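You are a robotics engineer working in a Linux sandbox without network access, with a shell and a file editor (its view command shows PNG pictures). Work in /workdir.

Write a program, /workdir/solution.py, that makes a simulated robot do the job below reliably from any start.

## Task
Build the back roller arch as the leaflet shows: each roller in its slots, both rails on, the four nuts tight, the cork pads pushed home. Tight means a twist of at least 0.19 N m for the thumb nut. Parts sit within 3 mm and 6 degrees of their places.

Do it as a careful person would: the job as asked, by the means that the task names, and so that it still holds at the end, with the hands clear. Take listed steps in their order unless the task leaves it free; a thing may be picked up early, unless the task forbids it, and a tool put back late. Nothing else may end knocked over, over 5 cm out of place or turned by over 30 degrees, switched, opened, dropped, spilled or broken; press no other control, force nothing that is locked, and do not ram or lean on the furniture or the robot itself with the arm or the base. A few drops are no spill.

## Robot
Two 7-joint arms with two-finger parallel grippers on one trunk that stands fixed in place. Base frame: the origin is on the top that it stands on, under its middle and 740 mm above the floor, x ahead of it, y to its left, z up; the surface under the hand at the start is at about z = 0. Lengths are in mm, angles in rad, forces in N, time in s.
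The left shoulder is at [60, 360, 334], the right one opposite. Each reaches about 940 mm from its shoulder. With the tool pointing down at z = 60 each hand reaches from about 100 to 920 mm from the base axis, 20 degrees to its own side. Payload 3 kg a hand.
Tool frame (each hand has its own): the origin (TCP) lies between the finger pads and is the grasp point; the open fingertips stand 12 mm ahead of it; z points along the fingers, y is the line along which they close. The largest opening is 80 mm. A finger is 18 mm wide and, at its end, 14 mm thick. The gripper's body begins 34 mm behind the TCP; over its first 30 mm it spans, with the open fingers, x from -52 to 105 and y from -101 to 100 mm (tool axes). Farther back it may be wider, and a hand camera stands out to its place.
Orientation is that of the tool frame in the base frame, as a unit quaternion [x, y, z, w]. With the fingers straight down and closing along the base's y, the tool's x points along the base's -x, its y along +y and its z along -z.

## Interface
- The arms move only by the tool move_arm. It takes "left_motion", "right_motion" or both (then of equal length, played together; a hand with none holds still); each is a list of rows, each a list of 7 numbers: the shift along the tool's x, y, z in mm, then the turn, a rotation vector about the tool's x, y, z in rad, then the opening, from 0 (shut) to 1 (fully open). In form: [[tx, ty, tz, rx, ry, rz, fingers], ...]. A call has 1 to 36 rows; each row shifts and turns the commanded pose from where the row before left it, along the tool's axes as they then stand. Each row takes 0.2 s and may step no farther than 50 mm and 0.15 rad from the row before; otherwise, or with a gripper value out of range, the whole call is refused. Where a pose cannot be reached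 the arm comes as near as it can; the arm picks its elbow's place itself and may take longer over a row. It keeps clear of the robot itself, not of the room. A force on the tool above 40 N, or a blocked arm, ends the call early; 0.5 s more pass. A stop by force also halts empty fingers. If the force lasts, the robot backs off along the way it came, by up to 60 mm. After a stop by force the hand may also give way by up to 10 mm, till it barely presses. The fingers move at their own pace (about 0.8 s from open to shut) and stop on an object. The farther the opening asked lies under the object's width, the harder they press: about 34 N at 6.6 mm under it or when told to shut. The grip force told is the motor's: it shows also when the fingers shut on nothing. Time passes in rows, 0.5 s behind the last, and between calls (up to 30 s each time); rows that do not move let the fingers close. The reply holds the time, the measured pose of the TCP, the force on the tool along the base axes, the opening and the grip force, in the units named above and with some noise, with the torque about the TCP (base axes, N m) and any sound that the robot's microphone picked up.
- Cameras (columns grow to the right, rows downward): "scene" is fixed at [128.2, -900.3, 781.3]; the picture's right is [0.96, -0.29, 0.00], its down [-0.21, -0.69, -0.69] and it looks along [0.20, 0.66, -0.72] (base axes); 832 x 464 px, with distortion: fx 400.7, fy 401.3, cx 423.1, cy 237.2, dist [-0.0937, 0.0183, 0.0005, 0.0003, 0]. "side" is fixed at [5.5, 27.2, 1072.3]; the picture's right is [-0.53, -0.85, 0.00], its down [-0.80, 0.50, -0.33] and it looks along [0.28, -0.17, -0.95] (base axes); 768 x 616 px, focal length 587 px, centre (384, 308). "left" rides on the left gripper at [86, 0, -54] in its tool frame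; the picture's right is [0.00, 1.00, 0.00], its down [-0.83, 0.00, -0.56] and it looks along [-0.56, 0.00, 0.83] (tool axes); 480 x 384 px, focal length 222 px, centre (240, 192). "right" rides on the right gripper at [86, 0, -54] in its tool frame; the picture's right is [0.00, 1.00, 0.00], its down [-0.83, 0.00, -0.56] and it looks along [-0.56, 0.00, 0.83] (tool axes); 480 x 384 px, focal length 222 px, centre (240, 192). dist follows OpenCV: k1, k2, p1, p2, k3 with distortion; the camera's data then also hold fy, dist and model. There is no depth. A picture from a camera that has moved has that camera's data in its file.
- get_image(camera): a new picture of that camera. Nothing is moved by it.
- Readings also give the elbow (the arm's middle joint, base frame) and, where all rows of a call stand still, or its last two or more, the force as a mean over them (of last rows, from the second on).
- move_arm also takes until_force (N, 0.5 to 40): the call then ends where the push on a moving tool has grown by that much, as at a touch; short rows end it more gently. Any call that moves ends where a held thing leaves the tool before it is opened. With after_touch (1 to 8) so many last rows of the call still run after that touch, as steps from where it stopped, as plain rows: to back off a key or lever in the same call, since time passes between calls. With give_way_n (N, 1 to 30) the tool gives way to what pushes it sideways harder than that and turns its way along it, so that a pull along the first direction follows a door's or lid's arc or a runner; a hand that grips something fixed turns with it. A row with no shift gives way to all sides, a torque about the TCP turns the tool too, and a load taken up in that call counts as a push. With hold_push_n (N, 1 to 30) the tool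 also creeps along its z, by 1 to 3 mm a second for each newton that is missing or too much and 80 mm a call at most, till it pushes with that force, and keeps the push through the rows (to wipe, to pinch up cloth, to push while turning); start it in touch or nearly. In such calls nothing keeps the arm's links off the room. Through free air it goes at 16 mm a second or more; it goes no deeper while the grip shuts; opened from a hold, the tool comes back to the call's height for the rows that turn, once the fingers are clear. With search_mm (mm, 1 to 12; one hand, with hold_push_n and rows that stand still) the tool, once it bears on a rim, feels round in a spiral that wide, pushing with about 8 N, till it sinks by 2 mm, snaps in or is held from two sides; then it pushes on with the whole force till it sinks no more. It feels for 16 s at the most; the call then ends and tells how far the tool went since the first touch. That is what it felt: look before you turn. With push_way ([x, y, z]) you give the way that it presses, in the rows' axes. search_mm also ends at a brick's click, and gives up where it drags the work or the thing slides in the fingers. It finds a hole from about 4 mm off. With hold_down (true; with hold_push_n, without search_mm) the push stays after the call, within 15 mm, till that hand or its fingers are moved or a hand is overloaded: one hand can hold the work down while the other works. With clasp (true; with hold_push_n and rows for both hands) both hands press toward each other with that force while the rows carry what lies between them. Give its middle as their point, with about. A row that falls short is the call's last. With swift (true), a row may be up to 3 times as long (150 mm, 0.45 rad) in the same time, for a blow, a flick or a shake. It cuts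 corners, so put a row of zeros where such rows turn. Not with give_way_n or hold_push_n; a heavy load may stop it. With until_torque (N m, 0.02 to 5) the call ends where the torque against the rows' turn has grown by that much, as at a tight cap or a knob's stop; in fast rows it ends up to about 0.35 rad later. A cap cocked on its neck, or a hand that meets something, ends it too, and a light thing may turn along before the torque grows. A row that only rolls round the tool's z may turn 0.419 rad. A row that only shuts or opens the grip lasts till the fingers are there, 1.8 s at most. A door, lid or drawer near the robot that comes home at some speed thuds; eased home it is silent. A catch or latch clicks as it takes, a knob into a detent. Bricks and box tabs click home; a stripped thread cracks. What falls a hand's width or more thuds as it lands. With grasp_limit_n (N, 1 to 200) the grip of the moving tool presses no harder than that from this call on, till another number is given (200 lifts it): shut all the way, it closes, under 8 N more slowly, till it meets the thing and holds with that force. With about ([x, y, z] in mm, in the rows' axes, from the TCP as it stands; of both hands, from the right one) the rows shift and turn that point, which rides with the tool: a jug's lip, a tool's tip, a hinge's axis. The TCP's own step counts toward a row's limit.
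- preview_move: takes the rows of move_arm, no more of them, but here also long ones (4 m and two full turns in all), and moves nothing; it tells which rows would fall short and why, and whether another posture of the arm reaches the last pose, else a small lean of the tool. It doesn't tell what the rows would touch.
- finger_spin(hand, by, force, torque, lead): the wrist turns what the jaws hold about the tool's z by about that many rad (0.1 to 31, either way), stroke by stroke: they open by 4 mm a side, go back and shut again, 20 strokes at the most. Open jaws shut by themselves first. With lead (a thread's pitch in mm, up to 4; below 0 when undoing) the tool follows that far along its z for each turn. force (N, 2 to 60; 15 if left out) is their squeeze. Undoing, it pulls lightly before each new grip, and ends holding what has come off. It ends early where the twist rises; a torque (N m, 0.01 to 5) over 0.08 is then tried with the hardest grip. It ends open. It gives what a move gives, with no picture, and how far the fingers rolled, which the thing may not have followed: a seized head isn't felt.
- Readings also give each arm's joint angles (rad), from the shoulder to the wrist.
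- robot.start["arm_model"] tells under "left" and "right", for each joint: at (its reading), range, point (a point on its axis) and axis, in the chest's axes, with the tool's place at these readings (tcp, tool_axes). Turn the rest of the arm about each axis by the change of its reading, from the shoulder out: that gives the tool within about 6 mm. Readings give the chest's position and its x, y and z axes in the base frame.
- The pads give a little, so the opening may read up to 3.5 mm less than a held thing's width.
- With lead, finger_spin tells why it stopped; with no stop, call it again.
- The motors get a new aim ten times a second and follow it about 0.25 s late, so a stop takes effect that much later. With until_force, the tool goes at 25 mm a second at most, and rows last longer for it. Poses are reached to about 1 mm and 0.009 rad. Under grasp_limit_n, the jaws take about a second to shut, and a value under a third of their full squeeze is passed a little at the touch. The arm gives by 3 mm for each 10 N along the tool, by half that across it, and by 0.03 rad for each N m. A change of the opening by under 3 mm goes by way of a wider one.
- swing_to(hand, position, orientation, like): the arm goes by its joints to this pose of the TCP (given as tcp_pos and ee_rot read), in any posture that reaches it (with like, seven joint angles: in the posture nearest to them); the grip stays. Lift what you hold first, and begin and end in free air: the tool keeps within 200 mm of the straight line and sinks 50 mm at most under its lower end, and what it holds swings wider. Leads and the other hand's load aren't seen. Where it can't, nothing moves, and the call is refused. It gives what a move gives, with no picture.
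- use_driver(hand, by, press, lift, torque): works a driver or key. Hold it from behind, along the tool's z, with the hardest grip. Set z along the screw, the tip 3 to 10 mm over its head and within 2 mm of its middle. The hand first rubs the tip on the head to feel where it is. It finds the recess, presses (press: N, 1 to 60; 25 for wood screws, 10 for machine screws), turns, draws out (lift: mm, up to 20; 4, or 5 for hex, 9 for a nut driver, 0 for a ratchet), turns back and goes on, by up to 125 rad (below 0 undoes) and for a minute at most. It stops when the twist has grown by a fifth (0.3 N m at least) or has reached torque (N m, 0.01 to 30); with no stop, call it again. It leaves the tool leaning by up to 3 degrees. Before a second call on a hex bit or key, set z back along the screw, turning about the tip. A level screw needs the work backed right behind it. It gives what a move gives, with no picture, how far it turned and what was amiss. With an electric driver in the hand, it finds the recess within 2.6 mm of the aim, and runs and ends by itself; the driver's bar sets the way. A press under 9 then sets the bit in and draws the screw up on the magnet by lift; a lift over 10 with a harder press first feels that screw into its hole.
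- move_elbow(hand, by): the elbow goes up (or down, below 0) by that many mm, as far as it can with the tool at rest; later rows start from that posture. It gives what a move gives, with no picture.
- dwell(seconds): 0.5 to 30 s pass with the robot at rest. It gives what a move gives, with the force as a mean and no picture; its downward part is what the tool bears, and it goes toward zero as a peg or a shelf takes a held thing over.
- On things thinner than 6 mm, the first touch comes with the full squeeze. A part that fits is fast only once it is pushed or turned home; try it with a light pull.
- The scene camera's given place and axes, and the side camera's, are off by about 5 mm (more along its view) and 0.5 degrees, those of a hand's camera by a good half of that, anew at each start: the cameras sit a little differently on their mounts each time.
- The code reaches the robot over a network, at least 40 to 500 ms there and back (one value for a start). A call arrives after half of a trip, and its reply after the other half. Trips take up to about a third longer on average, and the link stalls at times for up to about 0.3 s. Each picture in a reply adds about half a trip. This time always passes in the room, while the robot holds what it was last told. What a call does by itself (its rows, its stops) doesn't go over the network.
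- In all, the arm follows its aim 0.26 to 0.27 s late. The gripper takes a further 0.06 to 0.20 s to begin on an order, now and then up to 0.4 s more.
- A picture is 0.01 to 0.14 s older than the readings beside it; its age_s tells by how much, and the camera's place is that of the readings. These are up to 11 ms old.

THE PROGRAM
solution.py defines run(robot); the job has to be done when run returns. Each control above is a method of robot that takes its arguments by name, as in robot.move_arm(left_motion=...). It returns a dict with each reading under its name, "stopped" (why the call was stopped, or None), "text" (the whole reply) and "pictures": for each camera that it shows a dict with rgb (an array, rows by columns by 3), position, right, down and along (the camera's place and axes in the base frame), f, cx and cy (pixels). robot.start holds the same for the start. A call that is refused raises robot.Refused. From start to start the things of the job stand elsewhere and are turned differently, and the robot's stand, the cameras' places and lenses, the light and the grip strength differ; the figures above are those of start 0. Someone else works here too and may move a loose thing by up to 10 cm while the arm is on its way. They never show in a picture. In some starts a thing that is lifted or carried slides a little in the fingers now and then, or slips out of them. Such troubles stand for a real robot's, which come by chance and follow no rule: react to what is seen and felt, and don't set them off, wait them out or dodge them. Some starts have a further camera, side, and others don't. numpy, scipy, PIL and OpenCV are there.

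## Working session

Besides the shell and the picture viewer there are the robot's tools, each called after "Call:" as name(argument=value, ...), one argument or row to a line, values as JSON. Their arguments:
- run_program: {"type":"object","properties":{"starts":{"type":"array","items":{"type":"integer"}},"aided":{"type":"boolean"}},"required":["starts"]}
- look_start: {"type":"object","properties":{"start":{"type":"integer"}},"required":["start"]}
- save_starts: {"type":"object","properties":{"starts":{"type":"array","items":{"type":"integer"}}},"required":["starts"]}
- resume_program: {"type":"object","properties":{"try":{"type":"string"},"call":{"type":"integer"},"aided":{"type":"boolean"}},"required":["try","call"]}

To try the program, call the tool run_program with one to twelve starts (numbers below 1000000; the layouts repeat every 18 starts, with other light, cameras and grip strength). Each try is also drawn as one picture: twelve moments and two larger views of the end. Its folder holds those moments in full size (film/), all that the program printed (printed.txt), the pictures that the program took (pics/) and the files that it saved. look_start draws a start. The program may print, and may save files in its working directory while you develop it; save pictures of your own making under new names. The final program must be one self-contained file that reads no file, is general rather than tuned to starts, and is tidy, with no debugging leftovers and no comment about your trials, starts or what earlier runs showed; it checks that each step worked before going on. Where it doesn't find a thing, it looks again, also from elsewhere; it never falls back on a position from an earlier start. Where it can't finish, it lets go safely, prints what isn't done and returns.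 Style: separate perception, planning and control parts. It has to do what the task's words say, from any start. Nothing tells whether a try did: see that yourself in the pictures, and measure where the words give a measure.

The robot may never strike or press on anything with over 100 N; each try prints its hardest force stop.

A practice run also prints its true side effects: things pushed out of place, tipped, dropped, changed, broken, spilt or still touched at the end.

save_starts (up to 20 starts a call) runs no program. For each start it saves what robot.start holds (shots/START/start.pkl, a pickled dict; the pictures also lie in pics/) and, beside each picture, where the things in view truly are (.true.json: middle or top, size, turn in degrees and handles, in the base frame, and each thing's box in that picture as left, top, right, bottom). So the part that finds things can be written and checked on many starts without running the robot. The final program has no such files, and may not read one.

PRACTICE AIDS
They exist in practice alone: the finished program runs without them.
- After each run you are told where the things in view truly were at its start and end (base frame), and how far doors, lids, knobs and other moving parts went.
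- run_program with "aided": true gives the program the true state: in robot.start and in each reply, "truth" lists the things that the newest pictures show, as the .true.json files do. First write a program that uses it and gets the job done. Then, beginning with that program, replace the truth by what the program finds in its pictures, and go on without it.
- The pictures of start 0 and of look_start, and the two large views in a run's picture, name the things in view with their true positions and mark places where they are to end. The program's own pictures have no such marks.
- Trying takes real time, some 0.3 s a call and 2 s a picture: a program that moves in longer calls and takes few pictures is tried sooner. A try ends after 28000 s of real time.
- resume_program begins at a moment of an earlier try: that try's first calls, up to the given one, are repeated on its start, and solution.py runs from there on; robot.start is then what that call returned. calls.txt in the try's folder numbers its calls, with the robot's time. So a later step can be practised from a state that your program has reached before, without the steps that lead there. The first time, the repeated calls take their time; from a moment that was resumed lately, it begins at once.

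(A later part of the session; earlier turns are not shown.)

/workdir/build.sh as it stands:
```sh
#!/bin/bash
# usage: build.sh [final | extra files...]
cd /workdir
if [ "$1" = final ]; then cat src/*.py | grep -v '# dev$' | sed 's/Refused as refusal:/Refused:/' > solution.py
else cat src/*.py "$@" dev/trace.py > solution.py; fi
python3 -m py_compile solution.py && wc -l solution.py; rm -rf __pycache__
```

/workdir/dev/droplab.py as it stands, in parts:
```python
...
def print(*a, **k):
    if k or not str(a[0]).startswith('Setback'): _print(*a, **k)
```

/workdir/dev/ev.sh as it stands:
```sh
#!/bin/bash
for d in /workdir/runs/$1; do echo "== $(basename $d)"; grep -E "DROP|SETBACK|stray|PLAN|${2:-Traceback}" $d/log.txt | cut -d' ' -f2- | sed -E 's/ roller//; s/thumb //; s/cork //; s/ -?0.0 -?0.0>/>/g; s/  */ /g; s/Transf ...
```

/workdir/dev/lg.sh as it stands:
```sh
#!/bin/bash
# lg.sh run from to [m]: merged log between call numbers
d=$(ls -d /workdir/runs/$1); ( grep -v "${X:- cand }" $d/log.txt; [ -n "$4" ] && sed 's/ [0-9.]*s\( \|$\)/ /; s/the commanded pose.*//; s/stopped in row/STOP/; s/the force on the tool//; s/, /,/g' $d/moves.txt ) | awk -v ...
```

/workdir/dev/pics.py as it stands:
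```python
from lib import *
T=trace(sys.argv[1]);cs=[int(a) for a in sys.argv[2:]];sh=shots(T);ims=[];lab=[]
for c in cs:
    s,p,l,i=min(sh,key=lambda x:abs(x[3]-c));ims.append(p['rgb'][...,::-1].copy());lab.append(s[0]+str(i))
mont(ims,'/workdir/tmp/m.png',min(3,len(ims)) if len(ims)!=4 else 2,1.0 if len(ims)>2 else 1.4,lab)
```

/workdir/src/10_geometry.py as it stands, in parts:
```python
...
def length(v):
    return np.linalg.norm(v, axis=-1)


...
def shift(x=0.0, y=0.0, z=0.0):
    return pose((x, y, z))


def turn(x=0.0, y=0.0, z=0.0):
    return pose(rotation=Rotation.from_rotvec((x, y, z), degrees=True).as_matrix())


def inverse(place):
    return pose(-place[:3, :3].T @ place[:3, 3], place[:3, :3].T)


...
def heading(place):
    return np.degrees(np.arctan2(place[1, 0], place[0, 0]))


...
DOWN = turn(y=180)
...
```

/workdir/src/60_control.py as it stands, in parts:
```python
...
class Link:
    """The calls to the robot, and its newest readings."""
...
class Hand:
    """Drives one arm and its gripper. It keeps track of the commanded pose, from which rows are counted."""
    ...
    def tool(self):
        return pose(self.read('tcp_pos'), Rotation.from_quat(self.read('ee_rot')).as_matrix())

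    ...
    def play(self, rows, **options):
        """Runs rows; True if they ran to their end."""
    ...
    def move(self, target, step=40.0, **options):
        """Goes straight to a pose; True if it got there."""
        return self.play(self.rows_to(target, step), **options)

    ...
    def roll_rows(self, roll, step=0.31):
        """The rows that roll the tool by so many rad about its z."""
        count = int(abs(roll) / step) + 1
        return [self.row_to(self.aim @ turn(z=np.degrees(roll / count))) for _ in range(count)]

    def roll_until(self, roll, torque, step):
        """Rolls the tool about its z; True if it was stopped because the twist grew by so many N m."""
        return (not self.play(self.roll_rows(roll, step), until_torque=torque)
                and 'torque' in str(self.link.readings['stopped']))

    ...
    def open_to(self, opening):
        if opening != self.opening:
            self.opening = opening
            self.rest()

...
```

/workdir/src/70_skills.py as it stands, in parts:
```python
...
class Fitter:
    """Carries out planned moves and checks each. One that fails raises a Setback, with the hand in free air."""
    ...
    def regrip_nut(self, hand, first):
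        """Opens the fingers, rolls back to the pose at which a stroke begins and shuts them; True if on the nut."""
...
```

```bash
cd /workdir && sed -n '586,590p' runs/032_start141/calls.txt | cut -c1-100; cat > tmp/lab_torque.py <<'EOF'


def run(robot):
    hand = Hand(Link(robot), 'right')
    hand.opening = 0
    first = shift(*hand.tool[:2, 3], 57.5) @ turn(z=heading(hand.tool @ DOWN)) @ DOWN
    for height in (57.5, 58.5, 59.5):
        first[2, 3] = height
        for step, roll in ((0.04, 1.4), (0.401, 1.2)):
            out = []
            for torque in (0.2, 0.23, 0.26, 0.3, 0.35):
                Fitter.regrip_nut(None, hand, first)
                ok = hand.roll_until(roll, torque, step)
                out.append((torque, ok, round(heading(inverse(first) @ hand.tool))))
            print(height, step, out)
    first[2, 3] = 57.5
    out = []
    for torque in (0.1, 0.13, 0.16, 0.19, 0.22, 0.25):
        Fitter.regrip_nut(None, hand, first @ turn(z=40))
        ok = hand.roll_until(-0.6, torque, 0.04)
        out.append((torque, ok, round(heading(inverse(first) @ hand.tool)) - 40))
    print('undo', out)
EOF
./build.sh tmp/lab_torque.py
```

```text
586 1029.0 s move_arm
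587 1030.2 s move_arm
588 1031.4 s move_arm
589 1033.0 s move_arm
590 1035.8 s move_arm
2804 solution.py
```

Call:
resume_program(
  try="032_start141",
  call=587,
  aided=true,
)

```text
start 141: the program ran to its end; ended at 1354 s after 144 calls; force stops 1, the hardest at 40 N; side effects: ra nut01 is still touched; picture: runs/033_start141/film.png
truly, at the start (base frame, mm): arch frame middle [348.0, -285.0, 37.0], turned -89.0 degrees; smooth roller middle [243.0, 19.0, 24.0], turned -95.0 degrees; ridged roller middle [259.0, 133.0, 18.0], turned -179.0 degrees; ball roller middle [295.0, -521.0, 24.0], turned -90.0 degrees; ridged roller middle [295.0, -577.0, 24.0], turned -90.0 degrees; ball roller middle [238.0, -37.0, 24.0], turned -95.0 degrees; ridged roller middle [212.0, -790.0, 18.0], turned 133.0 degrees; smooth roller middle [295.0, -633.0, 24.0], turned -90.0 degrees; curved rail middle [191.0, -301.0, 26.0], turned -98.0 degrees; cork pad middle [392.0, -37.0, 14.0], turned -98.0 degrees; curved rail middle [462.0, -294.0, 26.0], turned -88.0 degrees; cork pad middle [514.0, 53.0, 14.0], turned 61.0 degrees; thumb nut middle [482.0, -567.0, 8.0], turned -10.0 degrees; thumb nut middle [413.0, -594.0, 8.0], turned 123.0 degrees; thumb nut middle [424.0, -519.0, 8.0], turned 110.0 degrees; thumb nut middle [541.0, -573.0, 8.0], turned -18.0 degrees
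truly, at the end (base frame, mm): arch frame middle [348.0, -285.0, 37.0], turned -89.0 degrees; smooth roller middle [350.0, -405.0, 37.0], turned 91.0 degrees; ridged roller middle [348.0, -285.0, 68.0], turned -89.0 degrees; ball roller middle [347.0, -245.0, 65.0], turned -89.0 degrees; ridged roller middle [349.0, -365.0, 54.0], turned -89.0 degrees; ball roller middle [348.0, -325.0, 64.0], turned -89.0 degrees; ridged roller middle [346.0, -206.0, 54.0], turned 91.0 degrees; smooth roller middle [345.0, -165.0, 37.0], turned 91.0 degrees; curved rail middle [281.0, -286.0, 56.0], turned -89.0 degrees; cork pad middle [392.0, -37.0, 14.0], turned -98.0 degrees; curved rail middle [414.0, -284.0, 56.0], turned 91.0 degrees; cork pad middle [514.0, 53.0, 14.0], turned 61.0 degrees; thumb nut middle [411.0, -118.0, 44.0], turned 51.0 degrees; thumb nut middle [417.0, -450.0, 44.0], turned 32.0 degrees; thumb nut middle [424.0, -519.0, 8.0], turned 110.0 degrees; thumb nut middle [541.0, -573.0, 8.0], turned -18.0 degrees
57.5 0.04 [(0.2, True, 21), (0.23, True, 23), (0.26, False, 80), (0.3, False, 80), (0.35, False, 80)]
57.5 0.401 [(0.2, False, 69), (0.23, True, 51), (0.26, False, 69), (0.3, False, 68), (0.35, False, 69)]
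58.5 0.04 [(0.2, True, 6), (0.23, False, 80), (0.26, False, 80), (0.3, False, 80), (0.35, False, 80)]
58.5 0.401 [(0.2, False, 69), (0.23, False, 69), (0.26, False, 69), (0.3, False, 69), (0.35, False, 69)]
59.5 0.04 [(0.2, True, 30), (0.23, False, 80), (0.26, False, 80), (0.3, False, 80), (0.35, False, 80)]
59.5 0.401 [(0.2, True, 16), (0.23, False, 69), (0.26, False, 69), (0.3, False, 69), (0.35, False, 69)]
undo [(0.1, True, -1), (0.13, True, -10), (0.16, True, -12), (0.19, True, -13), (0.22, True, -14), (0.25, False, -34)]
```

```bash
cd /workdir && cat > tmp/lab_torque.py <<'EOF'


def run(robot):
    hand = Hand(Link(robot), 'right')
    hand.opening = 0
    first = shift(*hand.tool[:2, 3], 57.5) @ turn(z=heading(hand.tool @ DOWN)) @ DOWN
    def yaw():
        t = robot.get_image(camera='right')['truth']
        return min((x for x in t if x['name'] == 'thumb nut'), key=lambda x: length(first[:3, 3] - x['centre']))['yaw']
    hand.open_to(32); hand.move(shift(z=40) @ first)
    out = []
    for torque in (0.02, 0.02, 0.03, 0.05):
        out.append((torque, hand.roll_until(1.4, torque, 0.04)))
        hand.move(shift(z=40) @ first)
    print('air', out); hand.move(first, step=10)
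    out = [yaw()]
    for torque in (0.05, 0.05, 0.08, 0.11, 0.14, 0.17, 0.2, 0.2, 0.22):
        Fitter.regrip_nut(None, hand, first)
        out.append((torque, hand.roll_until(0.7, torque, 0.02) or hand.roll_until(0.7, torque, 0.02), yaw()))
    print(out); out = []
    for step in (0.401, 0.401, 0.401, 0.1, 0.1, 0.2, 0.2, 0.401, 0.401):
        Fitter.regrip_nut(None, hand, first)
        hand.play(hand.roll_rows(2.4, step)); out.append((step, yaw()))
    print(out)
EOF
./build.sh tmp/lab_torque.py
```

```text
2806 solution.py
```

Call:
resume_program(
  try="032_start141",
  call=579,
  aided=true,
)

```text
start 141: the program ran to its end; ended at 1218 s after 102 calls; force stops 0; side effects: ra nut01 is still touched; picture: runs/034_start141/film.png
truly, at the start (base frame, mm): arch frame middle [348.0, -285.0, 37.0], turned -89.0 degrees; smooth roller middle [243.0, 19.0, 24.0], turned -95.0 degrees; ridged roller middle [259.0, 133.0, 18.0], turned -179.0 degrees; ball roller middle [295.0, -521.0, 24.0], turned -90.0 degrees; ridged roller middle [295.0, -577.0, 24.0], turned -90.0 degrees; ball roller middle [238.0, -37.0, 24.0], turned -95.0 degrees; ridged roller middle [212.0, -790.0, 18.0], turned 133.0 degrees; smooth roller middle [295.0, -633.0, 24.0], turned -90.0 degrees; curved rail middle [191.0, -301.0, 26.0], turned -98.0 degrees; cork pad middle [392.0, -37.0, 14.0], turned -98.0 degrees; curved rail middle [462.0, -294.0, 26.0], turned -88.0 degrees; cork pad middle [514.0, 53.0, 14.0], turned 61.0 degrees; thumb nut middle [482.0, -567.0, 8.0], turned -10.0 degrees; thumb nut middle [413.0, -594.0, 8.0], turned 123.0 degrees; thumb nut middle [424.0, -519.0, 8.0], turned 110.0 degrees; thumb nut middle [541.0, -573.0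, 8.0], turned -18.0 degrees
truly, at the end (base frame, mm): arch frame middle [349.0, -284.0, 37.0], turned -89.0 degrees; smooth roller middle [350.0, -404.0, 37.0], turned 91.0 degrees; ridged roller middle [349.0, -285.0, 68.0], turned -89.0 degrees; ball roller middle [348.0, -245.0, 65.0], turned -89.0 degrees; ridged roller middle [350.0, -364.0, 54.0], turned -89.0 degrees; ball roller middle [349.0, -325.0, 64.0], turned -89.0 degrees; ridged roller middle [347.0, -205.0, 54.0], turned 91.0 degrees; smooth roller middle [345.0, -165.0, 37.0], turned 91.0 degrees; curved rail middle [282.0, -286.0, 56.0], turned -89.0 degrees; cork pad middle [392.0, -37.0, 14.0], turned -98.0 degrees; curved rail middle [415.0, -284.0, 56.0], turned 91.0 degrees; cork pad middle [514.0, 53.0, 14.0], turned 61.0 degrees; thumb nut middle [411.0, -117.0, 44.0], turned 50.0 degrees; thumb nut middle [418.0, -449.0, 44.0], turned 37.0 degrees; thumb nut middle [424.0, -519.0, 8.0], turned 110.0 degrees; thumb nut middle [541.0, -573.0, 8.0], turned -18.0 degrees
air [(0.02, False), (0.02, False), (0.03, False), (0.05, False)]
[154.0, (0.05, False, 74.0), (0.05, True, 68.0), (0.08, True, 62.0), (0.11, True, 53.0), (0.14, True, 50.0), (0.17, True, 49.0), (0.2, True, 48.0), (0.2, True, 46.0), (0.22, True, 45.0)]
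[(0.401, 42.0), (0.401, 42.0), (0.401, 40.0), (0.1, 39.0), (0.1, 38.0), (0.2, 38.0), (0.2, 38.0), (0.401, 37.0), (0.401, 37.0)]
```

```bash
cd /workdir && grep -h -o -iE "(sound|heard)[^|]{0,60}" runs/03[12]*/moves.txt runs/026*/moves.txt | sed -E 's/[0-9.]+//g' | cut -c1-70 | sort | uniq -c | sort -rn | head; grep -l -i crack runs/*/moves.txt; ./build.sh
```

```text
      1 heard: thud stopped (right hand): the held thing left the tool; t
      1 heard: thud stopped (left hand): the held thing left the tool; th
      1 heard: thud
2782 solution.py
```

Call:
run_program(
  starts=[160,161,162,163,165,166,169,170,171,174,175,176],
  aided=true,
)

```text
start 160: the program ran to its end; ended at 2029 s after 997 calls; force stops 0; side effects: none; picture: runs/035_start160/film.png
truly, at the start (base frame, mm): arch frame middle [331.0, -184.0, 37.0], turned -88.0 degrees; smooth roller middle [231.0, 106.0, 24.0], turned -98.0 degrees; ridged roller middle [77.0, -188.0, 18.0], turned 141.0 degrees; ball roller middle [301.0, -410.0, 24.0], turned -89.0 degrees; ridged roller middle [303.0, -466.0, 24.0], turned -89.0 degrees; ball roller middle [224.0, 50.0, 24.0], turned -98.0 degrees; ridged roller middle [212.0, -642.0, 18.0], turned -97.0 degrees; smooth roller middle [304.0, -522.0, 24.0], turned -89.0 degrees; curved rail middle [214.0, -181.0, 26.0], turned -92.0 degrees; cork pad middle [422.0, 86.0, 14.0], turned -110.0 degrees; curved rail middle [454.0, -200.0, 26.0], turned -88.0 degrees; cork pad middle [534.0, 186.0, 14.0], turned 162.0 degrees; thumb nut middle [443.0, -468.0, 8.0], turned -68.0 degrees; thumb nut middle [635.0, -422.0, 8.0], turned 95.0 degrees; thumb nut middle [418.0, -536.0, 8.0], turned 50.0 degrees; thumb nut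 middle [533.0, -484.0, 8.0], turned -165.0 degrees
truly, at the end (base frame, mm): arch frame middle [330.0, -182.0, 37.0], turned -88.0 degrees; smooth roller middle [325.0, -63.0, 37.0], turned -88.0 degrees; ridged roller middle [328.0, -103.0, 54.0], turned -88.0 degrees; ball roller middle [331.0, -222.0, 64.0], turned -88.0 degrees; ridged roller middle [333.0, -262.0, 54.0], turned -88.0 degrees; ball roller middle [329.0, -143.0, 64.0], turned -88.0 degrees; ridged roller middle [330.0, -182.0, 68.0], turned -88.0 degrees; smooth roller middle [334.0, -302.0, 37.0], turned -88.0 degrees; curved rail middle [264.0, -185.0, 56.0], turned -88.0 degrees; cork pad middle [336.0, -349.0, 40.0], turned 92.0 degrees; curved rail middle [396.0, -180.0, 56.0], turned -88.0 degrees; cork pad middle [324.0, -15.0, 40.0], turned -88.0 degrees; thumb nut middle [402.0, -346.0, 44.0], turned 169.0 degrees; thumb nut middle [258.0, -19.0, 44.0], turned 9.0 degrees; thumb nut middle [270.0, -350.0, 44.0], turned -133.0 degrees; thumb nut middle [390.0, -14.0, 44.0], turned -116.0 degrees
Setback: a thumb nut slipped out of the fingers.
Setback: a thumb nut slipped out of the fingers.
Setback: a thumb nut was not found.
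Setback: the frame or the part in the fingers has shifted.
The arch is built.

start 161: the program ran to its end; ended at 2164 s after 1018 calls; force stops 0; side effects: none; picture: runs/035_start161/film.png
truly, at the start (base frame, mm): arch frame middle [337.0, -180.0, 37.0], turned -85.0 degrees; smooth roller middle [268.0, 126.0, 24.0], turned -83.0 degrees; ridged roller middle [298.0, 243.0, 18.0], turned -56.0 degrees; ball roller middle [276.0, -433.0, 24.0], turned -91.0 degrees; ridged roller middle [275.0, -488.0, 24.0], turned -91.0 degrees; ball roller middle [114.0, -116.0, 17.0], turned 171.0 degrees; ridged roller middle [274.0, -665.0, 18.0], turned 138.0 degrees; smooth roller middle [273.0, -544.0, 24.0], turned -91.0 degrees; curved rail middle [203.0, -210.0, 26.0], turned -90.0 degrees; cork pad middle [424.0, 77.0, 14.0], turned 133.0 degrees; curved rail middle [477.0, -180.0, 26.0], turned -90.0 degrees; cork pad middle [466.0, 179.0, 14.0], turned 66.0 degrees; thumb nut middle [528.0, -463.0, 8.0], turned -158.0 degrees; thumb nut middle [479.0, -462.0, 8.0], turned 165.0 degrees; thumb nut middle [535.0, -524.0, 8.0], turned -22.0 degrees; thumb nut middle [401.0, -474.0, 8.0], turned -122.0 degrees
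truly, at the end (base frame, mm): arch frame middle [337.0, -180.0, 37.0], turned -86.0 degrees; smooth roller middle [328.0, -61.0, 37.0], turned -86.0 degrees; ridged roller middle [343.0, -260.0, 54.0], turned 95.0 degrees; ball roller middle [340.0, -221.0, 64.0], turned -86.0 degrees; ridged roller middle [331.0, -101.0, 54.0], turned -85.0 degrees; ball roller middle [334.0, -141.0, 65.0], turned -85.0 degrees; ridged roller middle [337.0, -181.0, 68.0], turned 94.0 degrees; smooth roller middle [347.0, -300.0, 37.0], turned -86.0 degrees; curved rail middle [403.0, -176.0, 56.0], turned 94.0 degrees; cork pad middle [324.0, -14.0, 40.0], turned -86.0 degrees; curved rail middle [271.0, -186.0, 56.0], turned -86.0 degrees; cork pad middle [349.0, -347.0, 40.0], turned -86.0 degrees; thumb nut middle [415.0, -341.0, 44.0], turned -10.0 degrees; thumb nut middle [390.0, -10.0, 44.0], turned -134.0 degrees; thumb nut middle [258.0, -20.0, 44.0], turned 38.0 degrees; thumb nut middle [284.0, -351.0, 44.0], turned 93.0 degrees
Setback: a ridged roller slipped out of the fingers.
Setback: something has been moved.
Setback: something has been moved.
Setback: a thumb nut slipped out of the fingers.
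Setback: the frame or the part in the fingers has shifted.
The arch is built.

start 162: the program ran to its end; ended at 1512 s after 867 calls; force stops 0; side effects: none; picture: runs/035_start162/film.png
truly, at the start (base frame, mm): arch frame middle [348.0, -170.0, 37.0], turned -88.0 degrees; smooth roller middle [275.0, 159.0, 24.0], turned -90.0 degrees; ridged roller middle [275.0, 215.0, 24.0], turned -90.0 degrees; ball roller middle [275.0, -463.0, 24.0], turned -94.0 degrees; ridged roller middle [272.0, -518.0, 24.0], turned -94.0 degrees; ball roller middle [275.0, 103.0, 24.0], turned -90.0 degrees; ridged roller middle [265.0, -630.0, 24.0], turned -94.0 degrees; smooth roller middle [228.0, -224.0, 18.0], turned 175.0 degrees; curved rail middle [134.0, -98.0, 26.0], turned -91.0 degrees; cork pad middle [347.0, 288.0, 14.0], turned 86.0 degrees; curved rail middle [465.0, -180.0, 26.0], turned -90.0 degrees; cork pad middle [449.0, 217.0, 14.0], turned 26.0 degrees; thumb nut middle [421.0, -448.0, 8.0], turned 95.0 degrees; thumb nut middle [433.0, -521.0, 8.0], turned 73.0 degrees; thumb nut middle [598.0, -417.0, 8.0], turned -152.0 degrees; thumb nut middle [487.0, -432.0, 8.0], turned -139.0 degrees
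truly, at the end (base frame, mm): arch frame middle [348.0, -171.0, 37.0], turned -89.0 degrees; smooth roller middle [346.0, -51.0, 37.0], turned -88.0 degrees; ridged roller middle [346.0, -91.0, 54.0], turned -88.0 degrees; ball roller middle [350.0, -210.0, 65.0], turned 91.0 degrees; ridged roller middle [350.0, -251.0, 54.0], turned 92.0 degrees; ball roller middle [347.0, -132.0, 64.0], turned -88.0 degrees; ridged roller middle [348.0, -171.0, 68.0], turned 91.0 degrees; smooth roller middle [352.0, -290.0, 37.0], turned 92.0 degrees; curved rail middle [415.0, -169.0, 56.0], turned 92.0 degrees; cork pad middle [344.0, -4.0, 40.0], turned -89.0 degrees; curved rail middle [282.0, -173.0, 56.0], turned -89.0 degrees; cork pad middle [353.0, -338.0, 40.0], turned 91.0 degrees; thumb nut middle [287.0, -338.0, 44.0], turned -137.0 degrees; thumb nut middle [410.0, -3.0, 44.0], turned 157.0 degrees; thumb nut middle [278.0, -6.0, 44.0], turned 174.0 degrees; thumb nut middle [419.0, -335.0, 44.0], turned -65.0 degrees
Setback: a ridged roller slipped out of the fingers.
Setback: a smooth roller slipped out of the fingers.
Setback: a thumb nut slipped out of the fingers.
The arch is built.

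start 163: the program ran to its end; ended at 1457 s after 848 calls; force stops 4, the hardest at 40 N; side effects: none; picture: runs/035_start163/film.png
truly, at the start (base frame, mm): arch frame middle [350.0, -178.0, 37.0], turned -93.0 degrees; smooth roller middle [279.0, 110.0, 24.0], turned -83.0 degrees; ridged roller middle [273.0, 166.0, 24.0], turned -83.0 degrees; ball roller middle [295.0, -421.0, 24.0], turned -90.0 degrees; ridged roller middle [295.0, -477.0, 24.0], turned -90.0 degrees; ball roller middle [590.0, 174.0, 17.0], turned -16.0 degrees; ridged roller middle [295.0, -589.0, 24.0], turned -90.0 degrees; smooth roller middle [290.0, -681.0, 18.0], turned 116.0 degrees; curved rail middle [119.0, -40.0, 26.0], turned 76.0 degrees; cork pad middle [472.0, 126.0, 14.0], turned -116.0 degrees; curved rail middle [478.0, -166.0, 26.0], turned -93.0 degrees; cork pad middle [466.0, 242.0, 14.0], turned -87.0 degrees; thumb nut middle [439.0, -544.0, 8.0], turned -71.0 degrees; thumb nut middle [158.0, -288.0, 8.0], turned -61.0 degrees; thumb nut middle [411.0, -437.0, 8.0], turned -47.0 degrees; thumb nut middle [592.0, -462.0, 8.0], turned 164.0 degrees
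truly, at the end (base frame, mm): arch frame middle [350.0, -179.0, 37.0], turned -93.0 degrees; smooth roller middle [344.0, -298.0, 37.0], turned -93.0 degrees; ridged roller middle [355.0, -99.0, 54.0], turned -93.0 degrees; ball roller middle [348.0, -219.0, 65.0], turned -93.0 degrees; ridged roller middle [346.0, -259.0, 54.0], turned -93.0 degrees; ball roller middle [352.0, -139.0, 64.0], turned 87.0 degrees; ridged roller middle [351.0, -179.0, 68.0], turned 87.0 degrees; smooth roller middle [357.0, -59.0, 37.0], turned -93.0 degrees; curved rail middle [416.0, -183.0, 56.0], turned 87.0 degrees; cork pad middle [359.0, -12.0, 40.0], turned 87.0 degrees; curved rail middle [284.0, -176.0, 56.0], turned -93.0 degrees; cork pad middle [341.0, -345.0, 40.0], turned 87.0 degrees; thumb nut middle [425.0, -17.0, 44.0], turned -12.0 degrees; thumb nut middle [275.0, -341.0, 44.0], turned 142.0 degrees; thumb nut middle [407.0, -348.0, 44.0], turned -143.0 degrees; thumb nut middle [293.0, -9.0, 44.0], turned 126.0 degrees
Setback: a ridged roller slipped out of the fingers.
Setback: a smooth roller slipped out of the fingers.
Setback: a cork pad slipped out of the fingers.
The arch is built.

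start 165: the program ran to its end; ended at 1559 s after 740 calls; force stops 0; side effects: none; picture: runs/035_start165/film.png
truly, at the start (base frame, mm): arch frame middle [326.0, -182.0, 37.0], turned -89.0 degrees; smooth roller middle [356.0, 134.0, 18.0], turned -169.0 degrees; ridged roller middle [286.0, 237.0, 18.0], turned -4.0 degrees; ball roller middle [270.0, -404.0, 24.0], turned -90.0 degrees; ridged roller middle [270.0, -460.0, 24.0], turned -90.0 degrees; ball roller middle [182.0, 59.0, 24.0], turned -90.0 degrees; ridged roller middle [270.0, -572.0, 24.0], turned -90.0 degrees; smooth roller middle [334.0, -634.0, 18.0], turned -89.0 degrees; curved rail middle [198.0, -176.0, 26.0], turned -86.0 degrees; cork pad middle [452.0, 49.0, 14.0], turned -86.0 degrees; curved rail middle [471.0, -205.0, 26.0], turned -93.0 degrees; cork pad middle [465.0, 167.0, 14.0], turned -167.0 degrees; thumb nut middle [423.0, -452.0, 8.0], turned 81.0 degrees; thumb nut middle [589.0, -459.0, 8.0], turned 3.0 degrees; thumb nut middle [416.0, -506.0, 8.0], turned 86.0 degrees; thumb nut middle [598.0, -406.0, 8.0], turned 29.0 degrees
truly, at the end (base frame, mm): arch frame middle [325.0, -183.0, 37.0], turned -90.0 degrees; smooth roller middle [324.0, -64.0, 37.0], turned 90.0 degrees; ridged roller middle [325.0, -183.0, 68.0], turned 90.0 degrees; ball roller middle [325.0, -223.0, 64.0], turned 90.0 degrees; ridged roller middle [325.0, -263.0, 54.0], turned -90.0 degrees; ball roller middle [324.0, -143.0, 64.0], turned 90.0 degrees; ridged roller middle [324.0, -104.0, 54.0], turned -90.0 degrees; smooth roller middle [325.0, -303.0, 37.0], turned -90.0 degrees; curved rail middle [391.0, -183.0, 56.0], turned 90.0 degrees; cork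 pad middle [326.0, -350.0, 40.0], turned 90.0 degrees; curved rail middle [259.0, -185.0, 56.0], turned -90.0 degrees; cork pad middle [324.0, -17.0, 40.0], turned 90.0 degrees; thumb nut middle [258.0, -18.0, 44.0], turned 49.0 degrees; thumb nut middle [390.0, -17.0, 44.0], turned -40.0 degrees; thumb nut middle [392.0, -349.0, 44.0], turned -21.0 degrees; thumb nut middle [260.0, -350.0, 44.0], turned -58.0 degrees
The arch is built.

start 166: the program ran to its end; ended at 1505 s after 727 calls; force stops 0; side effects: none; picture: runs/035_start166/film.png
truly, at the start (base frame, mm): arch frame middle [351.0, -95.0, 37.0], turned -94.0 degrees; smooth roller middle [328.0, 261.0, 24.0], turned -85.0 degrees; ridged roller middle [323.0, 316.0, 24.0], turned -85.0 degrees; ball roller middle [295.0, -321.0, 24.0], turned -90.0 degrees; ridged roller middle [295.0, -377.0, 24.0], turned -90.0 degrees; ball roller middle [332.0, 204.0, 24.0], turned -85.0 degrees; ridged roller middle [225.0, -579.0, 18.0], turned 148.0 degrees; smooth roller middle [565.0, -486.0, 18.0], turned -2.0 degrees; curved rail middle [214.0, -67.0, 26.0], turned -86.0 degrees; cork pad middle [455.0, 329.0, 14.0], turned 174.0 degrees; curved rail middle [480.0, -66.0, 26.0], turned -91.0 degrees; cork pad middle [545.0, 297.0, 14.0], turned -36.0 degrees; thumb nut middle [444.0, -406.0, 8.0], turned -94.0 degrees; thumb nut middle [615.0, -352.0, 8.0], turned -27.0 degrees; thumb nut middle [147.0, -267.0, 8.0], turned 87.0 degrees; thumb nut middle [421.0, -343.0, 8.0], turned 108.0 degrees
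truly, at the end (base frame, mm): arch frame middle [351.0, -96.0, 37.0], turned -95.0 degrees; smooth roller middle [341.0, -216.0, 37.0], turned -94.0 degrees; ridged roller middle [345.0, -176.0, 54.0], turned 86.0 degrees; ball roller middle [354.0, -56.0, 64.0], turned 85.0 degrees; ridged roller middle [358.0, -16.0, 54.0], turned -95.0 degrees; ball roller middle [349.0, -135.0, 64.0], turned 86.0 degrees; ridged roller middle [352.0, -96.0, 68.0], turned -95.0 degrees; smooth roller middle [361.0, 23.0, 37.0], turned -95.0 degrees; curved rail middle [286.0, -91.0, 56.0], turned -95.0 degrees; cork pad middle [338.0, -262.0, 40.0], turned -94.0 degrees; curved rail middle [417.0, -100.0, 56.0], turned 85.0 degrees; cork pad middle [364.0, 71.0, 40.0], turned 85.0 degrees; thumb nut middle [404.0, -267.0, 44.0], turned -40.0 degrees; thumb nut middle [299.0, 75.0, 44.0], turned -103.0 degrees; thumb nut middle [272.0, -256.0, 44.0], turned -6.0 degrees; thumb nut middle [430.0, 64.0, 44.0], turned 115.0 degrees
The arch is built.

start 169: the program ran to its end; ended at 1295 s after 751 calls; force stops 0; side effects: none; picture: runs/035_start169/film.png
truly, at the start (base frame, mm): arch frame middle [350.0, -174.0, 37.0], turned -89.0 degrees; smooth roller middle [290.0, 108.0, 24.0], turned -87.0 degrees; ridged roller middle [287.0, 164.0, 24.0], turned -87.0 degrees; ball roller middle [260.0, -411.0, 24.0], turned -83.0 degrees; ridged roller middle [267.0, -466.0, 24.0], turned -83.0 degrees; ball roller middle [294.0, 52.0, 24.0], turned -87.0 degrees; ridged roller middle [305.0, -688.0, 18.0], turned -180.0 degrees; smooth roller middle [501.0, -637.0, 18.0], turned 121.0 degrees; curved rail middle [213.0, -173.0, 26.0], turned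 -90.0 degrees; cork pad middle [329.0, 249.0, 14.0], turned -133.0 degrees; curved rail middle [465.0, -180.0, 26.0], turned -90.0 degrees; cork pad middle [574.0, 196.0, 14.0], turned -178.0 degrees; thumb nut middle [163.0, -239.0, 8.0], turned 150.0 degrees; thumb nut middle [617.0, -443.0, 8.0], turned -113.0 degrees; thumb nut middle [405.0, -409.0, 8.0], turned -39.0 degrees; thumb nut middle [563.0, -502.0, 8.0], turned -48.0 degrees
truly, at the end (base frame, mm): arch frame middle [349.0, -175.0, 37.0], turned -89.0 degrees; smooth roller middle [353.0, -295.0, 37.0], turned 91.0 degrees; ridged roller middle [347.0, -96.0, 54.0], turned 91.0 degrees; ball roller middle [350.0, -216.0, 64.0], turned -89.0 degrees; ridged roller middle [351.0, -255.0, 54.0], turned -89.0 degrees; ball roller middle [348.0, -136.0, 64.0], turned -89.0 degrees; ridged roller middle [350.0, -175.0, 68.0], turned -89.0 degrees; smooth roller middle [346.0, -56.0, 37.0], turned -89.0 degrees; curved rail middle [415.0, -173.0, 56.0], turned 91.0 degrees; cork pad middle [353.0, -342.0, 40.0], turned 91.0 degrees; curved rail middle [284.0, -177.0, 56.0], turned -89.0 degrees; cork pad middle [345.0, -9.0, 40.0], turned -89.0 degrees; thumb nut middle [288.0, -343.0, 44.0], turned 178.0 degrees; thumb nut middle [420.0, -340.0, 44.0], turned 170.0 degrees; thumb nut middle [411.0, -8.0, 44.0], turned -90.0 degrees; thumb nut middle [279.0, -11.0, 44.0], turned 52.0 degrees
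Setback: something has been moved.
The arch is built.

start 170: the program ran to its end; ended at 1408 s after 776 calls; force stops 0; side effects: none; picture: runs/035_start170/film.png
truly, at the start (base frame, mm): arch frame middle [350.0, -179.0, 37.0], turned -88.0 degrees; smooth roller middle [285.0, 107.0, 24.0], turned -91.0 degrees; ridged roller middle [286.0, 163.0, 24.0], turned -91.0 degrees; ball roller middle [300.0, -416.0, 24.0], turned -93.0 degrees; ridged roller middle [297.0, -471.0, 24.0], turned -93.0 degrees; ball roller middle [119.0, -154.0, 17.0], turned 9.0 degrees; ridged roller middle [344.0, -673.0, 18.0], turned 120.0 degrees; smooth roller middle [294.0, -527.0, 24.0], turned -93.0 degrees; curved rail middle [231.0, -191.0, 26.0], turned -88.0 degrees; cork pad middle [295.0, 270.0, 14.0], turned 66.0 degrees; curved rail middle [465.0, -180.0, 26.0], turned -90.0 degrees; cork pad middle [474.0, 120.0, 14.0], turned 162.0 degrees; thumb nut middle [638.0, -460.0, 8.0], turned -154.0 degrees; thumb nut middle [559.0, -479.0, 8.0], turned 31.0 degrees; thumb nut middle [495.0, -478.0, 8.0], turned 8.0 degrees; thumb nut middle [430.0, -411.0, 8.0], turned -88.0 degrees
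truly, at the end (base frame, mm): arch frame middle [350.0, -180.0, 37.0], turned -89.0 degrees; smooth roller middle [347.0, -60.0, 37.0], turned 91.0 degrees; ridged roller middle [348.0, -100.0, 54.0], turned 91.0 degrees; ball roller middle [351.0, -220.0, 64.0], turned -89.0 degrees; ridged roller middle [352.0, -259.0, 54.0], turned -89.0 degrees; ball roller middle [350.0, -140.0, 65.0], turned -89.0 degrees; ridged roller middle [350.0, -180.0, 68.0], turned 91.0 degrees; smooth roller middle [353.0, -299.0, 37.0], turned -89.0 degrees; curved rail middle [416.0, -179.0, 56.0], turned 91.0 degrees; cork pad middle [353.0, -347.0, 40.0], turned 91.0 degrees; curved rail middle [284.0, -181.0, 56.0], turned -89.0 degrees; cork pad middle [346.0, -13.0, 40.0], turned 91.0 degrees; thumb nut middle [287.0, -347.0, 44.0], turned 56.0 degrees; thumb nut middle [280.0, -15.0, 44.0], turned 23.0 degrees; thumb nut middle [412.0, -13.0, 44.0], turned 63.0 degrees; thumb nut middle [419.0, -344.0, 44.0], turned 55.0 degrees
Setback: the frame or the part in the fingers has shifted.
Setback: the frame or the part in the fingers has shifted.
The arch is built.

start 171: the program ran to its end; ended at 1389 s after 827 calls; force stops 0; side effects: none; picture: runs/035_start171/film.png
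truly, at the start (base frame, mm): arch frame middle [364.0, -160.0, 37.0], turned -90.0 degrees; smooth roller middle [295.0, 120.0, 24.0], turned -90.0 degrees; ridged roller middle [293.0, 237.0, 18.0], turned -100.0 degrees; ball roller middle [298.0, -407.0, 24.0], turned -92.0 degrees; ridged roller middle [296.0, -462.0, 24.0], turned -92.0 degrees; ball roller middle [295.0, 64.0, 24.0], turned -90.0 degrees; ridged roller middle [248.0, -684.0, 18.0], turned 36.0 degrees; smooth roller middle [294.0, -518.0, 24.0], turned -92.0 degrees; curved rail middle [184.0, -245.0, 26.0], turned -90.0 degrees; cork pad middle [523.0, 75.0, 14.0], turned -88.0 degrees; curved rail middle [473.0, -180.0, 26.0], turned -89.0 degrees; cork pad middle [609.0, 166.0, 14.0], turned -106.0 degrees; thumb nut middle [419.0, -434.0, 8.0], turned -154.0 degrees; thumb nut middle [587.0, -448.0, 8.0], turned 112.0 degrees; thumb nut middle [497.0, -581.0, 8.0], turned 15.0 degrees; thumb nut middle [408.0, -519.0, 8.0], turned 71.0 degrees
truly, at the end (base frame, mm): arch frame middle [363.0, -159.0, 37.0], turned -90.0 degrees; smooth roller middle [364.0, -40.0, 37.0], turned -90.0 degrees; ridged roller middle [364.0, -80.0, 54.0], turned -90.0 degrees; ball roller middle [362.0, -200.0, 64.0], turned -90.0 degrees; ridged roller middle [362.0, -159.0, 68.0], turned 90.0 degrees; ball roller middle [363.0, -120.0, 64.0], turned -90.0 degrees; ridged roller middle [362.0, -239.0, 54.0], turned 90.0 degrees; smooth roller middle [362.0, -279.0, 37.0], turned -90.0 degrees; curved rail middle [429.0, -161.0, 56.0], turned -90.0 degrees; cork pad middle [362.0, -326.0, 40.0], turned 90.0 degrees; curved rail middle [297.0, -160.0, 56.0], turned -90.0 degrees; cork pad middle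 [364.0, 8.0, 40.0], turned 90.0 degrees; thumb nut middle [428.0, -326.0, 44.0], turned 84.0 degrees; thumb nut middle [296.0, -325.0, 44.0], turned 173.0 degrees; thumb nut middle [298.0, 7.0, 44.0], turned 114.0 degrees; thumb nut middle [430.0, 6.0, 44.0], turned 122.0 degrees
The arch is built.

start 174: the program ran to its end; ended at 1726 s after 865 calls; force stops 0; side effects: none; picture: runs/035_start174/film.png
truly, at the start (base frame, mm): arch frame middle [357.0, -171.0, 37.0], turned -89.0 degrees; smooth roller middle [242.0, 152.0, 24.0], turned -52.0 degrees; ridged roller middle [510.0, 238.0, 18.0], turned 88.0 degrees; ball roller middle [295.0, -401.0, 24.0], turned -90.0 degrees; ridged roller middle [294.0, -456.0, 24.0], turned -90.0 degrees; ball roller middle [276.0, 108.0, 24.0], turned -52.0 degrees; ridged roller middle [194.0, -647.0, 18.0], turned 81.0 degrees; smooth roller middle [294.0, -512.0, 24.0], turned -90.0 degrees; curved rail middle [238.0, -169.0, 26.0], turned -87.0 degrees; cork pad middle [142.0, -138.0, 14.0], turned 177.0 degrees; curved rail middle [484.0, -188.0, 26.0], turned -89.0 degrees; cork pad middle [563.0, 149.0, 14.0], turned 16.0 degrees; thumb nut middle [473.0, -433.0, 8.0], turned -20.0 degrees; thumb nut middle [585.0, -439.0, 8.0], turned -89.0 degrees; thumb nut middle [409.0, -522.0, 8.0], turned 145.0 degrees; thumb nut middle [463.0, -519.0, 8.0], turned -100.0 degrees
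truly, at the end (base frame, mm): arch frame middle [357.0, -172.0, 37.0], turned -89.0 degrees; smooth roller middle [355.0, -52.0, 37.0], turned 91.0 degrees; ridged roller middle [357.0, -92.0, 54.0], turned -89.0 degrees; ball roller middle [357.0, -212.0, 64.0], turned -89.0 degrees; ridged roller middle [356.0, -172.0, 68.0], turned 91.0 degrees; ball roller middle [356.0, -132.0, 65.0], turned -89.0 degrees; ridged roller middle [357.0, -252.0, 54.0], turned 91.0 degrees; smooth roller middle [359.0, -291.0, 37.0], turned -89.0 degrees; curved rail middle [291.0, -173.0, 56.0], turned -89.0 degrees; cork pad middle [355.0, -5.0, 40.0], turned -89.0 degrees; curved rail middle [423.0, -172.0, 56.0], turned 91.0 degrees; cork pad middle [358.0, -339.0, 40.0], turned 91.0 degrees; thumb nut middle [421.0, -5.0, 44.0], turned 39.0 degrees; thumb nut middle [292.0, -338.0, 44.0], turned 103.0 degrees; thumb nut middle [424.0, -337.0, 44.0], turned 36.0 degrees; thumb nut middle [289.0, -6.0, 44.0], turned 2.0 degrees
Setback: something has been moved.
Setback: a ridged roller would not go onto its seat.
Setback: something has been moved.
The arch is built.

start 175: the program ran to its end; ended at 2027 s after 999 calls; force stops 1, the hardest at 40 N; side effects: none; picture: runs/035_start175/film.png
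truly, at the start (base frame, mm): arch frame middle [325.0, -108.0, 37.0], turned -91.0 degrees; smooth roller middle [295.0, 170.0, 24.0], turned -90.0 degrees; ridged roller middle [287.0, 299.0, 18.0], turned -61.0 degrees; ball roller middle [268.0, -361.0, 24.0], turned -88.0 degrees; ridged roller middle [270.0, -416.0, 24.0], turned -88.0 degrees; ball roller middle [295.0, 114.0, 24.0], turned -90.0 degrees; ridged roller middle [356.0, -627.0, 18.0], turned 121.0 degrees; smooth roller middle [272.0, -472.0, 24.0], turned -88.0 degrees; curved rail middle [148.0, -31.0, 26.0], turned -97.0 degrees; cork pad middle [511.0, 125.0, 14.0], turned -85.0 degrees; curved rail middle [451.0, -153.0, 26.0], turned -91.0 degrees; cork pad middle [641.0, 175.0, 14.0], turned 81.0 degrees; thumb nut middle [421.0, -513.0, 8.0], turned 176.0 degrees; thumb nut middle [575.0, -506.0, 8.0], turned -87.0 degrees; thumb nut middle [403.0, -410.0, 8.0], turned 74.0 degrees; thumb nut middle [396.0, -355.0, 8.0], turned -178.0 degrees
truly, at the end (base frame, mm): arch frame middle [326.0, -108.0, 37.0], turned -91.0 degrees; smooth roller middle [327.0, 12.0, 37.0], turned -91.0 degrees; ridged roller middle [327.0, -27.0, 54.0], turned 89.0 degrees; ball roller middle [326.0, -68.0, 64.0], turned -91.0 degrees; ridged roller middle [326.0, -107.0, 68.0], turned -91.0 degrees; ball roller middle [325.0, -148.0, 64.0], turned -91.0 degrees; ridged roller middle [325.0, -187.0, 54.0], turned -91.0 degrees; smooth roller middle [324.0, -228.0, 37.0], turned 89.0 degrees; curved rail middle [392.0, -108.0, 56.0], turned -91.0 degrees; cork pad middle [511.0, 125.0, 14.0], turned -85.0 degrees; curved rail middle [260.0, -108.0, 56.0], turned -91.0 degrees; cork pad middle [308.0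, 47.0, 51.0], turned 118.0 degrees; thumb nut middle [394.0, 57.0, 44.0], turned -127.0 degrees; thumb nut middle [389.0, -275.0, 44.0], turned -29.0 degrees; thumb nut middle [257.0, -273.0, 44.0], turned 135.0 degrees; thumb nut middle [262.0, 59.0, 44.0], turned -75.0 degrees
Setback: the frame or the part in the fingers has shifted.
Setback: a cork pad slipped out of the fingers.
Setback: no way was found to fetch a cork pad.
Setback: no way was found to fetch a cork pad.
Setback: no way was found to fetch a cork pad.
Setback: no way was found to fetch a cork pad.
Setback: no way was found to fetch a cork pad.
Setback: no way was found to fetch a cork pad.
Setback: no way was found to fetch a cork pad.
Setback: no way was found to fetch a cork pad.
Setback: no way was found to fetch a cork pad.
Setback: no way was found to fetch a cork pad.
Not done: 2 x cork pad.

start 176: the program ran to its end; ended at 1328 s after 764 calls; force stops 0; side effects: none; picture: runs/035_start176/film.png
truly, at the start (base frame, mm): arch frame middle [310.0, -180.0, 37.0], turned -79.0 degrees; smooth roller middle [401.0, 253.0, 18.0], turned -95.0 degrees; ridged roller middle [141.0, 153.0, 18.0], turned -17.0 degrees; ball roller middle [290.0, -420.0, 24.0], turned -90.0 degrees; ridged roller middle [290.0, -476.0, 24.0], turned -90.0 degrees; ball roller middle [295.0, 64.0, 24.0], turned -90.0 degrees; ridged roller middle [359.0, -657.0, 18.0], turned -113.0 degrees; smooth roller middle [291.0, -532.0, 24.0], turned -90.0 degrees; curved rail middle [140.0, -137.0, 26.0], turned -85.0 degrees; cork pad middle [462.0, 132.0, 14.0], turned -2.0 degrees; curved rail middle [451.0, -146.0, 26.0], turned -88.0 degrees; cork pad middle [568.0, 139.0, 14.0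], turned -160.0 degrees; thumb nut middle [447.0, -565.0, 8.0], turned 138.0 degrees; thumb nut middle [402.0, -466.0, 8.0], turned -52.0 degrees; thumb nut middle [462.0, -434.0, 8.0], turned 163.0 degrees; thumb nut middle [494.0, -495.0, 8.0], turned -79.0 degrees
truly, at the end (base frame, mm): arch frame middle [308.0, -180.0, 37.0], turned -79.0 degrees; smooth roller middle [331.0, -298.0, 37.0], turned -78.0 degrees; ridged roller middle [309.0, -181.0, 68.0], turned -79.0 degrees; ball roller middle [316.0, -220.0, 64.0], turned -79.0 degrees; ridged roller middle [323.0, -260.0, 54.0], turned -79.0 degrees; ball roller middle [301.0, -141.0, 64.0], turned 101.0 degrees; ridged roller middle [294.0, -102.0, 54.0], turned -79.0 degrees; smooth roller middle [287.0, -63.0, 37.0], turned 101.0 degrees; curved rail middle [244.0, -193.0, 56.0], turned 101.0 degrees; cork pad middle [339.0, -345.0, 40.0], turned -79.0 degrees; curved rail middle [374.0, -168.0, 56.0], turned -79.0 degrees; cork pad middle [277.0, -16.0, 40.0], turned 101.0 degrees; thumb nut middle [274.0, -356.0, 44.0], turned 44.0 degrees; thumb nut middle [404.0, -331.0, 44.0], turned -117.0 degrees; thumb nut middle [342.0, -5.0, 44.0], turned -125.0 degrees; thumb nut middle [213.0, -30.0, 44.0], turned 31.0 degrees
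Setback: a ridged roller would not go onto its seat.
Setback: something has been moved.
Setback: the frame or the part in the fingers has shifted.
The arch is built.
```

```bash
cd /workdir; dev/ev.sh 035_start175 | tail -12 | cut -c1-150; n=$(grep "pad slipped" runs/035_start175/log.txt | cut -d' ' -f2 | tr -d '#'); dev/lg.sh 035_start175 $((n-5)) $((n+8)) m | cut -c1-170; cd dev; python3 pics.py 035_start175 $((n+12)) $((n+16)) $((n+20))
```

```text
#441 PLAN nut<421 -512 -0|4> right <421 -512 13|4> -> [166. -66.] <393 57 59|89> 1.52
#512 PLAN nut<395 -352 0|1> right <395 -352 13|-43> -> [166. 66.] <261 59 59|89> 1.69
#589 PLAN nut<402 -410 -0|-2> right <402 -410 13|-2> -> aside <420 150 16|-150> 7.69
#609 PLAN nut<420 150 0|0> left <420 150 13|-150> -> [-166. 66.] <256 -272 59|89> 2.25
#688 PLAN shove pad<641 174 -0|-8> left <629 138 25|-106 -13 30> [ 3. 20. 0.] 0 12
#716 stray pad<645 188 0|-16> tilt 0.00 q0.84 s0.1 ERR [ 0. -0.5 0] yaw 0.2 tilt 0
#716 PLAN pad<645 188 0|-16> left <645 188 14|-16> -> [167. 0.] <328 58 44|179> 2.65
#732 SETBACK the frame or the part in the fingers has shifted
#732 PLAN pad<324 57 122|178 -23 -0> left None -> aside <123 -148 24|30 23 0> 8.48
#734 SETBACK a pad slipped
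#749 stray pad<302 55 42|19 14 44> tilt 45.96 q0.59 s0.7 ERR [0.5 0 1.5] yaw -8.4 tilt 146
#749 SETBACK no way was found to fetch a pad
#729 swing l 0 <370.4 175.7 156.0|-98.9 -12.5 -1.1> F [0.1,0.1,-0.2] M [0.03,0.01,0.02] gap 31.5 
#730 swing l 0 <328.8 57.8 144.4|179.7 0.2 -0.0> F [0.5,-0.6,1.0] M [-0.06,0.03,0.02] gap 31.5 
#731 move_ l 1 <328.8 57.9 144.2|179.0 0.2 -0.1> F [0.4,0.3,-0.5] M [-0.01,0.0,0.03] gap 31.5 
#732 nudged 0.28 0.57
#732 fit pad<324.1 57.9 122.9|178.9 -23.8 -0.3> [8.39 23.86] sh 0.54 sup 0.59 s 1.47 ERR [ 0.8 -0.3 7.9] yaw -0.1 tilt 4
#732 fit frame<325.0 -107.5 -0.0|89.0> [0.93 0.14] sh 0.80 sup 0.76 s 0.29 ERR [-1. 0.5 1.4]
#732 SETBACK the frame or the part in the fingers has shifted
#732 PLAN pad<324.1 57.9 122.9|178.9 -23.8 -0.3> left None -> aside <123.8 -148.0 24.4|30.2 23.9 0.3> 8.48
#733 swing l 0 <306.4 18.9 151.2|-143.0 2.5 -3.0> F [-0.5,-0.1,-0.4] M [-0.01,-0.01,0.0] gap 0.0 stopped (left hand): the held thing left the tool; 
#734 move_ l 3 <305.6 19.7 150.8|-143.0 2.5 -3.0> F [-0.3,0.2,1.0] M [-0.04,0.02,-0.02] gap 0.0 
#734 lost pad<302.7 17.5 129.8|-141.8 -21.4 -3.5>
#734 SETBACK a pad slipped out of the fingers
#735 swing l 0 <319.7 27.6 184.0|-150.1 2.2 -0.1> F [0.7,0.1,0.1] M [-0.02,-0.01,0.05] gap 0.0 
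#736 move_ l 1 <319.7 27.5 183.9|-150.0 2.2 -0.2> F [-1.3,0.5,-0.1] M [-0.01,-0.03,0.04] gap 0.0 
#738 swing l 0 <355.8 -8.0 175.4|-30.0 23.9 -0.1> F [0.4,-0.1,0.3] M [0.0,0.0,0.0] gap 0.0 
#739 move_ l 1 <355.7 -8.1 175.5|-30.1 23.9 -0.1> F [-0.1,-0.8,-0.1] M [0.03,0.0,0.0] gap 0.0 
#740 trace pad [311.71 48.88 65.98] 0.44
#740 trace pad [ 356.67 -175.94 105.09] 0.22
#741 swing l 0 <313.8 48.0 193.7|-29.8 -1.2 -0.1> F [-1.1,-0.1,-0.2] M [0.0,0.04,0.03] gap 0.0 
#742 move_ l 1 <313.9 47.9 193.7|-29.9 -1.1 0.0> F [1.1,0.1,0.0] M [-0.01,0.02,0.01] gap 0.0 
```

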